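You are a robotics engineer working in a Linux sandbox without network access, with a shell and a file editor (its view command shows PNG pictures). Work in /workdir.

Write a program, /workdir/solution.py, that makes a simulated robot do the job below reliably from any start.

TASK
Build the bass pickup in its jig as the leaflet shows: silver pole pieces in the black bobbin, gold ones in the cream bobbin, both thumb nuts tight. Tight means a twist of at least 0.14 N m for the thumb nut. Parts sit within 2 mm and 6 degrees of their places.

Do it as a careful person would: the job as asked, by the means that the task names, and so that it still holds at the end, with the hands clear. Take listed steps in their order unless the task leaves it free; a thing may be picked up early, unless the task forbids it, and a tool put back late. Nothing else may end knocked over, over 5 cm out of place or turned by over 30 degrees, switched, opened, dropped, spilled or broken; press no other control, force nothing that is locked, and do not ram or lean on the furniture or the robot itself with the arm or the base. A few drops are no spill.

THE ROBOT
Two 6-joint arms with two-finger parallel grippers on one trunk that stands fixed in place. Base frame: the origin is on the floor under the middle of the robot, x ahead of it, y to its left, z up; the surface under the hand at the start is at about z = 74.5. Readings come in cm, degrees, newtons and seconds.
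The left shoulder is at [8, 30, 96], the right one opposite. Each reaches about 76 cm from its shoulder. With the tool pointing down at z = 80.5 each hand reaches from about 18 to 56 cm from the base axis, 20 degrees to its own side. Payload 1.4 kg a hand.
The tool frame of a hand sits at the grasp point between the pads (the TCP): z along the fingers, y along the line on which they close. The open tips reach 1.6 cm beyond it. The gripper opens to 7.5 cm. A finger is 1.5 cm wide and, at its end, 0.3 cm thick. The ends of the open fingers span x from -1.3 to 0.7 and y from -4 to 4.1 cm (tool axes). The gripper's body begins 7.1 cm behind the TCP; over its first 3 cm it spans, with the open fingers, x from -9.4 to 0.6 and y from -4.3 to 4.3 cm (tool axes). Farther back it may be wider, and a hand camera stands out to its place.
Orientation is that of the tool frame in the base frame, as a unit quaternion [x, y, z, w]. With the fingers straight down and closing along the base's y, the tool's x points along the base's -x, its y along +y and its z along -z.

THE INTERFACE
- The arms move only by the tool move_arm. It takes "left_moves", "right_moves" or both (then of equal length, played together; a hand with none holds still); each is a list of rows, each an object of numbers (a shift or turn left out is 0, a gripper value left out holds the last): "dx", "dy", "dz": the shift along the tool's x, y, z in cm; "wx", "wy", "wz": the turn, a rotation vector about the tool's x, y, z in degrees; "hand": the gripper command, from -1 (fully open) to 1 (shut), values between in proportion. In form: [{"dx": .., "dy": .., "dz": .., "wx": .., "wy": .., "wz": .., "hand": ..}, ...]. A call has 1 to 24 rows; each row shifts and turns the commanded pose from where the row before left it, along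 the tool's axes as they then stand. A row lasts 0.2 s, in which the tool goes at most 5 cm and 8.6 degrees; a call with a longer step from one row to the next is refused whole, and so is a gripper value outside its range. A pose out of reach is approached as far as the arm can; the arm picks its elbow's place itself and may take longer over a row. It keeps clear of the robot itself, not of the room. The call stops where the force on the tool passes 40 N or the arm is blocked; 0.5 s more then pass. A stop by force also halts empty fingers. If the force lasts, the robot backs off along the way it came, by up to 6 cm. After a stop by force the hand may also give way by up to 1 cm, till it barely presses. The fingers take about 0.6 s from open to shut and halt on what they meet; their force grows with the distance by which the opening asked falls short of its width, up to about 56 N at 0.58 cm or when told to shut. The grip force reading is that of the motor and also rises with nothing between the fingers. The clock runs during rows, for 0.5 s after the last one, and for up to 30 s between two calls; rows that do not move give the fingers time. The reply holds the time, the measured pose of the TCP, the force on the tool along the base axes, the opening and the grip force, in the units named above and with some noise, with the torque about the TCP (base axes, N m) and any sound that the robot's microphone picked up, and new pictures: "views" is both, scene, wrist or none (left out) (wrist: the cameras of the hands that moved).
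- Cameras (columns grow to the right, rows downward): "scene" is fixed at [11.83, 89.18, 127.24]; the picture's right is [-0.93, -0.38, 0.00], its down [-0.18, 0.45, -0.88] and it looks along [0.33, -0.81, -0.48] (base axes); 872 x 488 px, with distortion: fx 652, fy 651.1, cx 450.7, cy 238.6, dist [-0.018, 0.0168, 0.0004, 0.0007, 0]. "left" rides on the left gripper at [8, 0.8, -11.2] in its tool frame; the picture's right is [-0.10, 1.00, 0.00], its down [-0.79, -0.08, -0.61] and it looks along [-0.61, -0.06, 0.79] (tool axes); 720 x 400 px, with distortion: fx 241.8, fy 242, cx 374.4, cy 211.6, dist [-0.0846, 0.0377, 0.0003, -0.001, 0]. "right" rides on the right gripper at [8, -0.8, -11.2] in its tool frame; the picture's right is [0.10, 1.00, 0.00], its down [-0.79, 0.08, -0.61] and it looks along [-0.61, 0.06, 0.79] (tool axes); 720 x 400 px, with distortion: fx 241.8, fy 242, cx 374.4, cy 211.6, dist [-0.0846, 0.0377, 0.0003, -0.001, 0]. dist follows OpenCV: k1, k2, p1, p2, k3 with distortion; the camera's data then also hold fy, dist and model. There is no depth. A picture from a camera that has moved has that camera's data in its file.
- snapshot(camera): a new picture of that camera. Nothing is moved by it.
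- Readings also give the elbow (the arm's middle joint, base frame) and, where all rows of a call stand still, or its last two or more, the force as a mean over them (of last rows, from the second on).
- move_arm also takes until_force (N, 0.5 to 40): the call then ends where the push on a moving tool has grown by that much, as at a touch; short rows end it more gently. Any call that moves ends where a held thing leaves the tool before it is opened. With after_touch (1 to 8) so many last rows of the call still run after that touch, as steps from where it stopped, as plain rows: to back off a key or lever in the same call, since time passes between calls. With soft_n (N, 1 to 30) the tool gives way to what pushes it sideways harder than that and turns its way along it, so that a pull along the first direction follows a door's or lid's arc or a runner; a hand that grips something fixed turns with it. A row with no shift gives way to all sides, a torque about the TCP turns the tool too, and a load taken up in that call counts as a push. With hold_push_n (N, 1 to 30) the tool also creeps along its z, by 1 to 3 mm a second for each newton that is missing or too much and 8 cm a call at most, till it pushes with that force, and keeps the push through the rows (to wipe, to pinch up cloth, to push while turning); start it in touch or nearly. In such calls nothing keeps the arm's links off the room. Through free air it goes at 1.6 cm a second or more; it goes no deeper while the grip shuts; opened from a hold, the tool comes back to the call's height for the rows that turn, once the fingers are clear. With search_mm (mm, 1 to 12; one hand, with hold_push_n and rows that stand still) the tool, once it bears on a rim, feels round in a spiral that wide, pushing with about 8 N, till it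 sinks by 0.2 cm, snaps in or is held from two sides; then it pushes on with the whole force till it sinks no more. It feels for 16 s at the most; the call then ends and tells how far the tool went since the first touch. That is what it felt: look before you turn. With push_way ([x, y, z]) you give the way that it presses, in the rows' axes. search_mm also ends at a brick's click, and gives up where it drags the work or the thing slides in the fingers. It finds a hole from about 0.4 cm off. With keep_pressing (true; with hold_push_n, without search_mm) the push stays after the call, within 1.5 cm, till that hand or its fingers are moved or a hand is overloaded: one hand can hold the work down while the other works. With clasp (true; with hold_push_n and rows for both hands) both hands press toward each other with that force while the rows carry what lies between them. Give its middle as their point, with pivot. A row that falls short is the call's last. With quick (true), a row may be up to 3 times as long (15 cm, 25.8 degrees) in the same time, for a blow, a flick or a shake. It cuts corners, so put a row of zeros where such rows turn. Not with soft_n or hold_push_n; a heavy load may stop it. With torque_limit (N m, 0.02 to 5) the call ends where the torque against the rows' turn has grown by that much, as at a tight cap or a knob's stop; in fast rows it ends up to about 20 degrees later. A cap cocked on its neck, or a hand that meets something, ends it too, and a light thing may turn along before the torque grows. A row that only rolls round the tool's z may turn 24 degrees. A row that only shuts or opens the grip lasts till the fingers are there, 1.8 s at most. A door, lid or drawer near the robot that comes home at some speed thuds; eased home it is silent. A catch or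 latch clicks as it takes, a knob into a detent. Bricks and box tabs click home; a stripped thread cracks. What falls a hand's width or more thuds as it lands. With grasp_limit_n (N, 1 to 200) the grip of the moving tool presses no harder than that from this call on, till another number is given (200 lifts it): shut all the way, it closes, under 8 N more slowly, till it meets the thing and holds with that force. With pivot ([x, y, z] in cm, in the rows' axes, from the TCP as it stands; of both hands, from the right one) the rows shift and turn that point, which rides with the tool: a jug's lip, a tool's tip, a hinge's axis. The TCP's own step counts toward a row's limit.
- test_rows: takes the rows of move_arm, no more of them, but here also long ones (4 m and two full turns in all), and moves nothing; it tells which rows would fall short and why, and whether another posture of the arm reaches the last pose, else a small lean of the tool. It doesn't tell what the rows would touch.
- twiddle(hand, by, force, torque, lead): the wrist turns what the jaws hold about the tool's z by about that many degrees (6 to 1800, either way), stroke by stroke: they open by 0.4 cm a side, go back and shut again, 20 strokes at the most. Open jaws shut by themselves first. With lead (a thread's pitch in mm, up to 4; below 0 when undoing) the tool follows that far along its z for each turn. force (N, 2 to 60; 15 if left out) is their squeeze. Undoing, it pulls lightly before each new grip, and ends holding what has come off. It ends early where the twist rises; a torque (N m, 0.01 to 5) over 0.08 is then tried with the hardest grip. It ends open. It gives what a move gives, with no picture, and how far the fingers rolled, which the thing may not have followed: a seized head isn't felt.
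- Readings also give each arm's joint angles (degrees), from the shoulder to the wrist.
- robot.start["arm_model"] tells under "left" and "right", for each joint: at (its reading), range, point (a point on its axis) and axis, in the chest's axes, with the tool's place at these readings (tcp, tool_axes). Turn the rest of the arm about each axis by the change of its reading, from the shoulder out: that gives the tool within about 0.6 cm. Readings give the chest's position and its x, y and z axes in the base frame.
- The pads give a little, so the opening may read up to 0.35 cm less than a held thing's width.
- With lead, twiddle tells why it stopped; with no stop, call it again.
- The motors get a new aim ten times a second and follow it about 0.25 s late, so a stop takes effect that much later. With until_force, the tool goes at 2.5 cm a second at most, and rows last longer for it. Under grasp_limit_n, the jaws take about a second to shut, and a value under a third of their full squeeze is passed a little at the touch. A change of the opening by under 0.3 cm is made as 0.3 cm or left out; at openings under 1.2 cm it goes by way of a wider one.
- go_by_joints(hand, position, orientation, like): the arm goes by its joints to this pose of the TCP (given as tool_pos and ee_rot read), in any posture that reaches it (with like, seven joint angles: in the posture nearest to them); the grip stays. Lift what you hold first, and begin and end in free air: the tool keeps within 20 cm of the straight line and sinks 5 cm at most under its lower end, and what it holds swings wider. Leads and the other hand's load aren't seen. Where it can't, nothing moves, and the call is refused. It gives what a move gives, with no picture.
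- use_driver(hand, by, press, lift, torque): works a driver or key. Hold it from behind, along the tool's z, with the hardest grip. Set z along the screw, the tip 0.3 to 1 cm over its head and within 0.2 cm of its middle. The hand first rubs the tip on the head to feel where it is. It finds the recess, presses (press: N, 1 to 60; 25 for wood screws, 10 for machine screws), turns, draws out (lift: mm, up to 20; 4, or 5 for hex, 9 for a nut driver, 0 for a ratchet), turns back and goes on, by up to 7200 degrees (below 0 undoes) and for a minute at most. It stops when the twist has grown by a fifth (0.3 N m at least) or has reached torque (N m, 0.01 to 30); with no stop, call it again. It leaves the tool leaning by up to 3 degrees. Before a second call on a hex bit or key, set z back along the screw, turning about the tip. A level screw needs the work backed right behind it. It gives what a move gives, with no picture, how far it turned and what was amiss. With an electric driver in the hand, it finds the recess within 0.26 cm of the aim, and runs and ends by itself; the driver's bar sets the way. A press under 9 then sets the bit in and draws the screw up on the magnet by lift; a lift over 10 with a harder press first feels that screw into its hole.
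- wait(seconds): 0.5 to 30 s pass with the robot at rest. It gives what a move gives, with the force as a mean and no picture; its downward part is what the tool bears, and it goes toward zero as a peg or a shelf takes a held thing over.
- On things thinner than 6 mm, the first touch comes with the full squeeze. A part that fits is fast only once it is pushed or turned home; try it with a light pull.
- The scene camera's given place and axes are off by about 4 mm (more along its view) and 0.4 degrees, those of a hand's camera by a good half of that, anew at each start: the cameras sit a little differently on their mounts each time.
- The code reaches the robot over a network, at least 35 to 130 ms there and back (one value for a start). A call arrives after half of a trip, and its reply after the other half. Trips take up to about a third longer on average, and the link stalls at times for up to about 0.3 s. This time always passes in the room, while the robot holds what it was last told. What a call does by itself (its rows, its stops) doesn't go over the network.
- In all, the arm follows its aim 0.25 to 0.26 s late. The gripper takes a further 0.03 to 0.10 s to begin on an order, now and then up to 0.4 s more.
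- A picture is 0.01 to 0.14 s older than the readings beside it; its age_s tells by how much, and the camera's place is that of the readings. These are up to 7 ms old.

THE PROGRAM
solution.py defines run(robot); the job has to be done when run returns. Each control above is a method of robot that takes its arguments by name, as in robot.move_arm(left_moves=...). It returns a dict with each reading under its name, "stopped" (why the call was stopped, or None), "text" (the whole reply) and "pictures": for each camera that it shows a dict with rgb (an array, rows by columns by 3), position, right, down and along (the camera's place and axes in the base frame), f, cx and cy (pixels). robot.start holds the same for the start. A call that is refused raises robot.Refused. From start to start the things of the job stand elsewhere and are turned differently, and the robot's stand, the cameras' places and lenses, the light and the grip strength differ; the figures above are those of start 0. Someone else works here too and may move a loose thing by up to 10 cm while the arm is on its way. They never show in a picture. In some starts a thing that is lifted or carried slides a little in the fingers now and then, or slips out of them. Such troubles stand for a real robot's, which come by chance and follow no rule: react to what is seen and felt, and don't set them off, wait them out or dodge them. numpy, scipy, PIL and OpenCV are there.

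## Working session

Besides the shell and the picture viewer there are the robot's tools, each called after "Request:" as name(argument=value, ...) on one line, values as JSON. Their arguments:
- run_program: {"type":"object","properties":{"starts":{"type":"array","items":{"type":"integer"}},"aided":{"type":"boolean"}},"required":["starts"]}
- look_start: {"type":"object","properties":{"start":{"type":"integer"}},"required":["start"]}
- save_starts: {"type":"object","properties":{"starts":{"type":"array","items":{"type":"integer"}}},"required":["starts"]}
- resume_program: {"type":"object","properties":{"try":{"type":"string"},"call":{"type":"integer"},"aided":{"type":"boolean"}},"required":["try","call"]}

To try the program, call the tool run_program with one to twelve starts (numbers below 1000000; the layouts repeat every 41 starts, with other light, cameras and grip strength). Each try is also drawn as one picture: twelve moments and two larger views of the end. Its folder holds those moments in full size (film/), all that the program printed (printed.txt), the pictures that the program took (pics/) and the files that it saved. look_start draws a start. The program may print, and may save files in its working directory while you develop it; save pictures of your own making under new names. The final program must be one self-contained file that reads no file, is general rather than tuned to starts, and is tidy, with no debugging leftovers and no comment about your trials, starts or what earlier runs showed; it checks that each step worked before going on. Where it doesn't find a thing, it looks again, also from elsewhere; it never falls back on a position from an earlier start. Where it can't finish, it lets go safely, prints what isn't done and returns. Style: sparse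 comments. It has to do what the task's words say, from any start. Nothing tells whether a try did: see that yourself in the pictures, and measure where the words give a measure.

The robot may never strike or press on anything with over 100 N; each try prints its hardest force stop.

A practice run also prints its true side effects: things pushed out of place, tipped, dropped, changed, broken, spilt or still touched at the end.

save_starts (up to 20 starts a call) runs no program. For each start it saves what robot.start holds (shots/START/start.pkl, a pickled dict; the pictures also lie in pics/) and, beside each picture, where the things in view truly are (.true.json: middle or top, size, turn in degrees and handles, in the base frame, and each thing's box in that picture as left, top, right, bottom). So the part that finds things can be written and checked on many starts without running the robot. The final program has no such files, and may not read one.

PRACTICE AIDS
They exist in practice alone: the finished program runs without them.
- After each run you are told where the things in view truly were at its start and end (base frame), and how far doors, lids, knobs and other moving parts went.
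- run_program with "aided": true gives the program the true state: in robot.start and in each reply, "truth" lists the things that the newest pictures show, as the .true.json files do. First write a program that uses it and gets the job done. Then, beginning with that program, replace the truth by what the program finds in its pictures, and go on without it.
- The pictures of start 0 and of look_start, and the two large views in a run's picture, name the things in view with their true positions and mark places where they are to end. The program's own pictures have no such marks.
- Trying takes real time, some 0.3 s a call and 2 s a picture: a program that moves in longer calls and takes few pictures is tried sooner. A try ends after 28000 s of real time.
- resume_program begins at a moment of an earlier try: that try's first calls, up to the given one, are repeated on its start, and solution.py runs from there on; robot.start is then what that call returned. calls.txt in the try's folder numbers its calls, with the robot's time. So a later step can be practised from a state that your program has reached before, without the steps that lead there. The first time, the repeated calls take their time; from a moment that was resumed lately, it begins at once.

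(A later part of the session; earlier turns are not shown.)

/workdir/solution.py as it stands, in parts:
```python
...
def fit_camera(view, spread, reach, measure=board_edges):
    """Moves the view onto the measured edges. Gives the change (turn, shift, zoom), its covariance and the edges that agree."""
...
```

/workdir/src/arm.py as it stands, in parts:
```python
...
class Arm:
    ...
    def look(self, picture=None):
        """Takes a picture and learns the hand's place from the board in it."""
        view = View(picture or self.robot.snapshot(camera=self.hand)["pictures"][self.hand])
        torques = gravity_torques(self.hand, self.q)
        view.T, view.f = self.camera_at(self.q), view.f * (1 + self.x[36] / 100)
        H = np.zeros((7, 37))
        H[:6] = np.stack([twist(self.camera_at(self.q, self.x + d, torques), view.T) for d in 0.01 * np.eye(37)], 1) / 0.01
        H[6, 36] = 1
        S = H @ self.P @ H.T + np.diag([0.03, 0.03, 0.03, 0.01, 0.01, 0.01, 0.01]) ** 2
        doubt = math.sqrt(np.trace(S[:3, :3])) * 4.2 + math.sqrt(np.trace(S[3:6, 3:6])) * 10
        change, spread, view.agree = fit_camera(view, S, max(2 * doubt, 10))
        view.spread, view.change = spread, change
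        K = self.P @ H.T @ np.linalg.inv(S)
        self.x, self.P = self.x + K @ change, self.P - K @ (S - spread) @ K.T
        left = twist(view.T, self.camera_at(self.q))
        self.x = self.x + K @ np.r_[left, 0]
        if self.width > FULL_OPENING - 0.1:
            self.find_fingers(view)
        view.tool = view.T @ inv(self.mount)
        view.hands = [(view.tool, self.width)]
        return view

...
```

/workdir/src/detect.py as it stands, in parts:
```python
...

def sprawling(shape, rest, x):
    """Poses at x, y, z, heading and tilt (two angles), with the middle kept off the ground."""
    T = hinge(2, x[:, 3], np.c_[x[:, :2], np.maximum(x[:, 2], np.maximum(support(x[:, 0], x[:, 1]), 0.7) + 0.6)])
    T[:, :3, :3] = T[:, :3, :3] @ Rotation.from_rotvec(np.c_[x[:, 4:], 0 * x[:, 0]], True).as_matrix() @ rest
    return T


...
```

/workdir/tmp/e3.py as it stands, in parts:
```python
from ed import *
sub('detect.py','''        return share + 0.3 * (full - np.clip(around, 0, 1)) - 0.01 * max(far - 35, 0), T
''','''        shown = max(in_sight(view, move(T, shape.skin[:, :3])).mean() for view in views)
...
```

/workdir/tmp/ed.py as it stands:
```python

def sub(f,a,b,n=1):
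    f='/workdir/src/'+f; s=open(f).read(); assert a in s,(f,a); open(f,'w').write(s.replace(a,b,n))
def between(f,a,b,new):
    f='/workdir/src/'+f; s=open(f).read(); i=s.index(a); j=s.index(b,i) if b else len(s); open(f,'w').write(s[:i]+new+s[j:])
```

```bash
cd /workdir; sed -n 50,90p src/room.py; cat src/plan.py src/rig.py; grep -n "#" solution.py
```

```text
        self.fixed = np.float32(np.max([support(x, y), np.where(leaflet > 0, leaflet, TABLE), shirt, beam, posts, piano], 0))
        self.update([])

    def update(self, things):
        z = self.fixed.copy()
        for shape, T in things:
            for solid in shape.solids:
                P = move(T, solid.points)
                cells = np.int32(np.round((P[:, 1::-1] - self.CORNER[::-1]) / self.CELL))
                lo = np.maximum(cells.min(0), 0)
                patch = z[lo[1]:cells[:, 1].max() + 1, lo[0]:cells[:, 0].max() + 1]
                if patch.size:
                    mask = cv2.fillConvexPoly(np.zeros(patch.shape, np.uint8), cv2.convexHull(cells - lo), 1) > 0
                    patch[mask] = np.maximum(patch[mask], P[:, 2].max())
        sizes = [2 * round(m / self.CELL) + 1 for m in self.MARGINS]
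        self.maps = [cv2.dilate(z, cv2.getStructuringElement(cv2.MORPH_ELLIPSE, (n, n))) for n in sizes]

    def gaps(self, T, P, levels):
        """For poses T, the least height of the points P over the maps of these levels."""
        W = P @ np.swapaxes(T[..., :3, :3], -1, -2) + T[..., None, :3, 3]
        cell = np.clip(np.rint((W[..., :2] - self.CORNER) / self.CELL).astype(int), 0, np.array(self.fixed.shape) - 1)
        return [(W[..., 2] - self.maps[k][cell[..., 0], cell[..., 1]]).min(-1) for k in levels]

    def crowding(self, T, width, spare, least=0.04):
        """What it costs that hands at poses T, shut on this width or opened by spare, are near something; inf if they touch."""
        tight, = self.gaps(T, finger_points(width, width + spare), [0])
        easy, = self.gaps(T, finger_points(width + 2 * spare), [1])
        body, = self.gaps(T, BODY_POINTS, [2])
        return np.where((tight > least) & (body > 0.6 + 2 * least), 1.0 * (easy < 0) + np.maximum(0.2 - tight, 0) * 3 + np.maximum(2 - body, 0), np.inf)

    def clearance(self, T, width, load=None):
        return self.gaps(T, np.concatenate([finger_points(width), BODY_POINTS] + ([] if load is None else [load])), [2])[0]
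from detect import *


def turns(axis, angles):
    return np.array([frame(rot(np.multiply(axis, a))) for a in angles])


def on_pad(P):
    """Whether points (tool axes) lie on the inner face of a finger."""
    return (P[..., 2] < 1.6) & (P[..., 2] > -1.5) & (P[..., 0] < 0.65) & (P[..., 0] > np.interp(-P[..., 2], -SECTIONS[0], SECTIONS[1]))


class Grasps:
    """Ways to hold a part, and the turns that leave it looking the same.

    Each has a tool pose in the part's frame, a width, a cost, and the step (tool axes) that draws the fingers out of holes.
    """

    def __init__(self, rows, alike):
        self.poses, self.widths, self.costs, self.exits = (np.array(column) for column in zip(*rows))
        self.alike = alike


def round_grasps(width, span, heights, deepest, leans):
    """The pads lie along the axis, between the ends of span; the tips reach no more than deepest past it if the part lies."""
    axis = np.outer(np.linspace(*span, 40), [0, 0, 1])
    for lean in leans:
        R = tool(0, lean)
        pad, way = R @ [0, 0, 1.05], np.sign(lean)
        past = (way * (FINGER_POINTS @ R.T - pad)[:, 0]).max()
        for back in [0.0] + [past - deepest] * int(20 < abs(lean) < 160 and past > deepest + 0.05):
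            for height in heights:
                G = frame(R, np.array([-way * back, 0, height]) - pad)
                touch = on_pad(move(inv(G), axis)).mean() * (span[1] - span[0])
                if touch > 0.45:
                    yield G, width, 2.5 * max(1.0 - touch, 0) + back, np.zeros(3)


def rough_grasps(width, span, heights):
    """Pinches by the pads' margins, for tight places, and at a slant that the part gives way to, for far ones."""
    axis = np.outer(np.linspace(*span, 20), [0, 0, 1])
    for lean, back, height, slant in np.r_[lattice(range(-90, 91, 10), (-0.8, -0.55, -0.3, 0.3, 0.55, 0.8), heights, [0]),
                                           lattice(range(40, 66, 5), (0, -0.3), heights, (-40, -28, 28, 40))]:
        R = tool(0, lean)
        G = frame(R, np.array([back, 0, 0]) - R @ [0, 0, 1.05])
        touch = min(on_pad(move(inv(G), axis + (x, 0, -height))).mean() for x in (-0.15, 0.15)) * (span[1] - span[0])
        if touch > 0.25:
            yield frame(rot([slant, 0, 0]), (0, 0, height)) @ G, width, 2.5 * max(1.0 - touch, 0) + abs(slant) / 20, np.zeros(3)


def end_grasps(length, offsets):
    """The pads close on the ends of a round part that lies."""
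    for way, offset in lattice((1, -1), offsets):
        R = rot([90 * way, 0, 0])
        yield frame(R, -R @ [offset, 0, 1.35]), length, 0.5 + abs(offset), np.zeros(3)


def side_grasps(across, bottom):
    """The pads close across the width."""
    for lean, offset in lattice(np.arange(-37.5, 53, 7.5), (0, 1.5, -1.5, 3, -3)):
        R = tool(90, lean)
        G = frame(R, (0, offset - (R @ [0, 0, 1.2])[1], bottom - (FINGER_POINTS @ R.T)[:, 2].min()))
        yield G, across, abs(lean) / 60 + (offset / 2.2) ** 2, np.zeros(3)


def turned_grasps(R, across, bottom):
    """Side grasps from another side of the part, to which R turns its top."""
    for G, width, cost, step in side_grasps(across, bottom):
        for turn in HALF_TURN:
            yield frame(R) @ turn @ G, width, cost, step


def corner_in_hole(lean):
    """Where a finger's front corner gets to in a hole, from the middle of its mouth."""
    slope = math.tan(math.radians(lean))
    depth = min(0.4, 0.95 / (slope + 1 / slope))
    return np.array([depth * (slope - 1 / slope) / 2, 0, -depth])


def hole_grasps(top, rows):
    """The front corners of the fingers dip into the outer holes of a row and pinch what lies between them."""
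    for lean, x in lattice((20, 25, 30, 35, 40, 44, 47, 49, 51, 54), rows):
        R, corner = tool(0, lean), corner_in_hole(lean)
        yield frame(R, corner + (x, 0, top) - R @ FINGER_CORNER), 4.7, 4 * (0.4 + corner[2]), R.T @ [0, 0, 0.9]


def wall_grasps(holes, heading, distance, slants):
    """One corner dips into a hole, and the other one lies lower, outside the wall at this heading and distance from it."""
    for lean, slant, side in lattice(range(25, 56, 5), slants, (1, -1)):
        R, corner, tilt = tool(0, lean), corner_in_hole(lean), rot([-side * slant, 0, 0])
        width = round((distance - 0.3 + 0.4 * abs(tilt[1, 2])) / tilt[1, 1], 1)
        G = frame(tilt, (0, 0.3 * side, 0.035 * max(slant - 30, 0))) @ frame(R, corner + (0, side * width / 2, 0) - R @ FINGER_CORNER)
        for hole in holes:
            yield frame(rot([0, 0, heading - 90 * side]), hole) @ G, width, 1.5 + 4 * (0.4 + corner[2]) + slant / 20, R.T @ [0, 0, 0.9]


SPINS, HALF_TURN = turns([0, 0, 1], range(0, 360, 10)), turns([0, 0, 1], (0, 180))
BOTH_ENDS = turns([0, 1, 0], (0, 180))
GRASPS = {"pole": Grasps([*round_grasps(0.95, (-1.0, 1.0), (-0.1, 0.3, 0.6, 0.9, 1.2), 0.38, range(-90, 91, 5)), *end_grasps(2.2, [0])],
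                         (BOTH_ENDS[:, None] @ SPINS).reshape(-1, 4, 4)),
          "nut": Grasps([*round_grasps(2.15, (0.5, 1.5), (0.7, 0.95, 1.2, 1.5), 0.8, range(-175, 181, 5)), *end_grasps(3.0, (0, 0.6, -0.7))], SPINS),
          "bobbin": Grasps([*side_grasps(2.2, -0.3), *hole_grasps(0.65, [0])], (BOTH_ENDS[:, None] @ HALF_TURN).reshape(-1, 4, 4)),
          "cover": Grasps([*side_grasps(5.35, -0.1), *hole_grasps(1.05, [ROW, -ROW])], HALF_TURN)}
ROUGH_GRASPS = {"pole": Grasps([*rough_grasps(0.95, (-1.0, 1.0), (0.1, 0.6, 1.0)), *end_grasps(2.2, (-0.7, -0.4, 0.4, 0.65))], GRASPS["pole"].alike),
                "nut": Grasps([*rough_grasps(2.15, (0.5, 1.5), (0.8, 1.3)), *end_grasps(3.0, (-1.0, 0.8))], SPINS),
                "bobbin": Grasps([*side_grasps(2.2, -0.3), *hole_grasps(0.65, [0]), *wall_grasps([(0, 2.85, 0.65)], 90, 1.56, (0, 12, 23)),
                                  *wall_grasps(lattice([0], HOLE_ROW, [0.65]), 0, 1.1, (15, 23, 29, 35))], GRASPS["bobbin"].alike),
                "cover": Grasps([*side_grasps(5.35, -0.1), *hole_grasps(1.05, [ROW, -ROW]),
                                 *wall_grasps(lattice([ROW], HOLE_ROW, [1.05]), 0, 1.5, (15, 30))], HALF_TURN)}
FACE_GRASPS = {name: Grasps(turned_grasps(LYING, *sizes), SPINS[:1]) for name, *sizes in (("bobbin", 1.3, 0.1), ("cover", 2.08, 1.3))}
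UNDER_GRASPS = Grasps(turned_grasps(UPTURNED, 5.35, -0.2), HALF_TURN)


def all_costs(arm, room, grasps, at, spare=0.7, least=0.04, steep=3, flattest=0.4):
    """The costs and the tool's poses for a part at this pose, by the part's turns and the grasps; steep weighs the need to see it from above."""
    T = at @ grasps.alike[:, None] @ grasps.poses
    cost = np.where((T[..., 2, 2] < -flattest) & (np.abs(T[..., 2, 1]) < 0.75), 0.0, np.inf)
    on = np.isfinite(cost)
    sight = unit(placed(T[on], arm.mount[None, :3, 3])[:, 0] - at[:3, 3])[:, 2]
    cost[on] = arm.strain(T[on]) + 3 * T[on][:, 2, 1] ** 2 + 2 * np.maximum(T[on][:, 2, 2] + 0.85, 0) + steep * np.maximum(0.7 - sight, 0) ** 2
    for width in np.unique(grasps.widths):
        on = (cost < 12) & (grasps.widths == width)
        if on.any():
            cost[on] += room.crowding(T[on], width, spare, least)
    return np.where(cost < 12, cost, np.inf), T


def reach_costs(*args, **options):
    """The least cost of each grasp, and the tool's pose for it."""
    cost, T = all_costs(*args, **options)
    best = cost.argmin(0), np.arange(cost.shape[1])
    return cost[best], T[best]


def pushers(in_hole):
    """Poses of the shut fingers that push along x, with a flat side or with a corner in a hole, and their costs. The origin is at the part's top."""
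    headings, depths = (range(0, 360, 15), (0.15, 0.22, 0.3)) if in_hole else ((90, -90), (0.7, 1.0))
    heading, lean, roll, depth = lattice(headings, range(36, 65, 4), range(-110, 111, 10), depths).T
    T = hinge(2, heading, 0) @ hinge(1, -lean, 0) @ frame(DOWN) @ hinge(2, roll, 0)
    P = placed(T, TIP_POINTS)
    height = (P[..., 2] - P[..., 2].min(1, keepdims=True)) / depth[:, None]
    front, low_front = (np.where(height < h, P[..., 0], -np.inf) for h in (1.0, 0.4))
    ramp = (front.max(1) - low_front.max(1)) / (0.6 * depth)
    share = (height < 1 if in_hole else np.exp((front - front.max(1, keepdims=True)) / 0.08))[..., None]
    T[:, :3, 3] = -np.c_[((P * share).sum(1) / share.sum(1))[:, :2], P[..., 2].min(1) + depth]
    width = (np.linalg.norm(placed(T, TIP_POINTS)[..., :2], axis=-1) * (height < 1)).max(1)
    cost = lean / 40 + 2 * ramp + 3 * (1 - depth / depth.max())
    order = [k for k in np.argsort(cost) if (ramp[k] < 1 and width[k] < 0.55 if in_hole else ramp[k] < 0.2)]
    _, first = np.unique(np.c_[heading, lean, np.round(roll / 90), depth * (not in_hole)][order], axis=0, return_index=True)
    return T[order][first], cost[order][first]


PUSHERS = {in_hole: pushers(in_hole) for in_hole in (False, True)}


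def slide(shape, turn, fingers, spots, normals):
    """The places and turns, all as complex numbers, of a flat part that fingers push along x; without normals the spots are holes."""
    place, inertia, track = 0 * turn, (0.55 * shape.radius) ** 2, []
    for k, finger in enumerate(np.linspace(fingers[0], fingers[-1], 6 * len(fingers) - 5)):
        P = (place - finger)[:, None] + turn[:, None] * spots
        depth = np.where((np.abs(P.imag) < 0.7) & (P.real > -0.6), np.maximum(-P.real, 0), 0)
        across = 1j * turn * spots[depth.argmax(1)]
        inward, friction = (1, np.pi) if normals is None else (-turn * normals[depth.argmax(1)], 0.45)
        force = 1 - across * across.real / (inertia + np.abs(across) ** 2)
        force = inward * np.exp(1j * np.angle(force / inward).clip(-friction, friction))
        spin = (force * across.conj()).real / inertia
        amount = depth.max(1) * np.real(inward) / np.maximum(((force + spin * across) / inward).real, 0.1)
        place, turn = place + amount * force, turn * np.exp(1j * amount * spin)
        track += [(place, turn)] * (k % 6 == 0)
    return np.array(track).transpose(1, 2, 0)


def slides(room, shape, T, in_hole):
    """Lines along which a flat part can be pushed. Gives, step by step, the frames on them, the part's poses and the risks."""
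    T = max(T @ GRASPS[shape.name].alike, key=lambda T: T[2, 2])
    body, holes = shape.solids[0], np.array([rim[:, 0].mean(0) for rim, _ in shape.holes if rim[0, 0, 2] > 0])
    foot = shape.points[shape.points[:, 2] < body.z0 + 0.01]
    level, flat = move(T, foot)[:, 2].min(), np.array([1, 1j, 0])
    heading, lane = lattice(range(0, 360, 10), range(len(holes)) if in_hole else np.arange(-4.5, 4.6, 0.75)).T
    turn = np.exp(1j * (math.atan2(-T[0, 1], T[1, 1]) - np.radians(heading)))
    if in_hole:
        spots, normals, start = holes @ flat, None, turn * (holes @ flat)[lane]
    else:
        spots, normals = body.rim @ flat, body.normal @ flat
        P = turn[:, None] * spots
        start = 1j * lane + np.where(np.abs(P.imag - lane[:, None]) < 1.5, P.real, 0).min(1) - 0.6
    fingers = start + np.arange(11)[:, None] * (2.0 if in_hole else 1.0)
    (place, turned), (other_place, other_turn) = (slide(shape, turn, fingers + miss, spots, normals) for miss in (0.25j, -0.25j))
    ways = hinge(2, heading[:, None], (*T[:2, 3], level - body.z0))
    frames = ways @ hinge(2, 0 * place.real, np.dstack([fingers.T.real, fingers.T.imag, 0 * place.real + body.z1]))
    poses = ways @ hinge(2, np.angle(turned, deg=True), np.dstack([place.real, place.imag, 0 * place.real]))
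    if in_hole:
        frames[:, 0, :3, 3] = move(T, holes[lane])
    feet = [foot - inset * unit(foot * [4, 1, 0]) for inset in (0.3, 0.5, 0.7, 0.9)]
    core = next((P for P in feet if room.gaps(poses[0, 0], P, [0])[0] > -0.3), feet[-1])
    blocked = (room.gaps(poses, core, [0])[0] < -0.3) | (support(poses[..., 0, 3], poses[..., 1, 3]) < level - 0.3)
    risk = np.maximum.accumulate(np.where(blocked, np.inf, 1.5 * (room.gaps(poses, foot, [2])[0] < -1.1)), 1)
    risk += 0.04 * np.abs(place) + 0.45 * (np.abs(place - other_place) + 3 * np.abs(turned - other_turn))
    return frames, poses, np.where(np.abs(place) + 3 * np.abs(turned - turn[:, None]) > 1.2, risk, np.inf)
from plan import *

HANDS = tuple(SIDE)
SURVEYS = [((-20, -7, 6), (-32, -16, 0, 16, 32), 24, 0), ((-26, -13, 0, 13), (-40, -24, -8, 8, 24, 40), 20, 25),
           ((-21, -10, 1, 12), (-44, -31, -18, -6, 6, 18, 31, 44), 17, -25)]


class Trouble(Exception):
    """A step did not go as planned."""


class Rig:
    """The robot at its table: both arms and the way from place to place."""

    def __init__(self, robot, board):
        self.robot, self.board, self.room = robot, board, Room(board)
        self.arms = {hand: Arm(robot, hand, self.board) for hand in HANDS}
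        for hand, arm in self.arms.items():
            arm.look(robot.start["pictures"][hand])
            arm.sync()
        self.busy, self.surveys = set(HANDS), 0

    def use(self, hand):
        """Gives this arm, with the other one out of the way."""
        for other in self.busy - {hand}:
            self.park(self.arms[other])
        if hand not in self.busy:
            self.arms[hand].sync()
        self.busy = {hand}
        return self.arms[hand]

    def park(self, arm):
        s = SIDE[arm.hand]
        self.travel(arm, inv(self.board) @ frame(tool(40 * s, 0), (23, 44 * s, 99)))

    def travel(self, arm, goal, load=None, opening=None):
        """Up, across by the joints at a height that is clear, and down."""
        start = arm.pose
        for height in np.arange(min(start[2, 3], goal[2, 3]), 32, 1.5):
            stops = [arm.joints_for(raised(T, max(height - T[2, 3], 0))) for T in (start, goal)]
            across = np.array([arm.tool_at(q) for q in self.between(arm, *stops, 3.0)])
            if self.room.clearance(across, max(arm.width, opening or 0), load).min() > 1.5:
                break
        path = [arm.q]
        for T in self.steps(start, max(height - start[2, 3], 0)):
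            path.append(arm.joints_for(T))
        options = {} if opening is None else {"openings": {len(path) - 1: opening}, "grasp_limit_n": 200}
        path += self.between(arm, path[-1], stops[1], 7.0)
        path += [arm.joints_for(T) for T in self.steps(goal, max(height - goal[2, 3], 0))[-2::-1] + [goal]]
        stopped = arm.follow(path[1:], **options)
        if stopped:
            raise Trouble(stopped)

    @staticmethod
    def steps(T, rise):
        n = math.ceil(rise / 2.0)
        return [raised(T, rise * (k + 1) / n) for k in range(n)]

    @staticmethod
    def between(arm, a, b, step):
        span = np.linalg.norm(forward(arm.hand, a)[:3, 3] - forward(arm.hand, b)[:3, 3])
        n = max(1, math.ceil(max(np.abs(b - a).max(), 2 * span) / step))
        return [a + (b - a) * (k + 1) / n for k in range(n)]

    def viewpoint(self, hand, target, distance, turn=0.0):
        """The best pose from which the hand's camera has the target in free sight, after its cost. Rolled, it can look down behind the jig."""
        arm = self.arms[hand]
        toward = target[:2] - arm.shoulder
        rolls = (-100, -70, 0, 70, 100) if target[0] > JIG[1][0] else [0]
        yaw, lean, roll, far, row = lattice(range(-60, 61, 15), range(-20, 66, 5), rolls, [1, 1.2, 1.45, 1.75], [-0.3, -0.42, -0.55]).T
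        T = hinge(2, math.degrees(math.atan2(toward[1], toward[0])) + yaw, 0) @ hinge(1, -lean, 0) @ hinge(2, roll, 0) @ frame(DOWN)
        sight = np.einsum("nij,nj->ni", T[:, :3, :3] @ arm.mount[:3, :3], unit(np.c_[0 * row, row, 1 + 0 * row]))
        T[:, :3, 3] = target - distance * far[:, None] * sight - T[:, :3, :3] @ arm.mount[:3, 3]
        cost = 0.3 * arm.strain(T) + np.abs(yaw + 0.4 * roll - turn) / 30 + 6 * (1 + sight[:, 2]) + 2.5 * (far - 1) + 3 * np.abs(row + 0.42) + 0.5 * (roll != 0)
        on = cost < np.inf
        cost[on] += np.where(self.room.clearance(T[on], FULL_OPENING) < 2.5, np.inf, 0)
        return cost.min(), T[cost.argmin()]

    def view_from(self, arm, pose):
        try:
            self.travel(arm, pose, opening=FULL_OPENING)
        except Trouble as trouble:
            print("On the way to a viewpoint:", trouble)
        return arm.look()

    def survey(self):
        """Pictures of the whole table from both hands, each time from other places."""
        xs, ys, distance, turn = SURVEYS[self.surveys % len(SURVEYS)]
        self.surveys += 1
        targets = [(x, y, 0) for k, y in enumerate(ys) for x in xs[::1 if k % 2 else -1]]
        options = {hand: [self.viewpoint(hand, target, distance, turn * SIDE[hand]) for target in targets] for hand in HANDS}
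        costs = {hand: np.array([cost for cost, _ in options[hand]]) for hand in HANDS}
        views = []
        for hand in HANDS:
            arm = self.use(hand)
            for k in np.flatnonzero(costs[hand] < np.minimum(*costs.values()) + 1.5)[::int(SIDE[hand])]:
                views.append(self.view_from(arm, options[hand][k][1]))
        return views
243:# The work frame lies on the felt in the middle of the board, with x toward the leaflet.
332:# A finger's outline as its camera sees it (tool axes, y from the pad outward).
816:# Sections of a finger: z, back edge, thickness.
1030:            # The side of a silver pole mirrors what it stands on, so it counts only if it shows.
1090:            # The cover and the pocket are hollow, so a clear fit may reach into other things.
1100:# How each part may rest: its turn, the height and size of its trace, and how far it may tilt.
1571:        # A corner in a hole presses the part down, and felt then holds it fast.
1698:            # A nut that is poised on its knurl may tip unseen as it is gripped, so it is better laid down first.
1861:# How far a part may stand above its seat, and the share of its outline that has to show there.
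1863:# The way of a bobbin's lowest corner from its seat, pressing beyond what stops it: x, y, z, pitch, roll.
1932:        # The roll costs reach.
```

```bash
cd /workdir/tmp; grep -n "\.agree\|\.spread\|\.change" ../solution.py ../src/xp.py ../src/dev.py; cat > e1.py <<'E'
from ed import *
sub('arm.py','''        change, spread, view.agree = fit_camera(view, S, max(2 * doubt, 10))
        view.spread, view.change = spread, change
''','''        change, spread, _ = fit_camera(view, S, max(2 * doubt, 10))
        view.spread, view.change, view.agree = spread, change, _  # dev
''')
sub('detect.py','def sprawling(shape, rest, x):','def sprawling(_, rest, x):')
E
python e1.py; python ../src/build.py /workdir/solution.py; python - <<'E'
import ast,re,collections
src=open('/workdir/solution.py').read(); t=ast.parse(src)
st=collections.Counter(); ld=collections.Counter()
for n in ast.walk(t):
    if isinstance(n,ast.Attribute): (st if isinstance(n.ctx,ast.Store) else ld)[n.attr]+=1
print('attrs never read',[a for a in st if not ld[a]])
print('methods never used',[f.name for c in ast.walk(t) if isinstance(c,ast.ClassDef) for f in c.body if isinstance(f,ast.FunctionDef) and not ld[f.name]])
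E
cd /workdir; python -c "import solution"; cp solution.py old/solution_081.py; rm -rf old/src_081; cp -r src old/src_081
```

```text
../solution.py:454:        change, spread, view.agree = fit_camera(view, S, max(2 * doubt, 10))
../solution.py:455:        view.spread, view.change = spread, change
unused set()
[] 2211 lines; longest 160
attrs never read []
methods never used []
```

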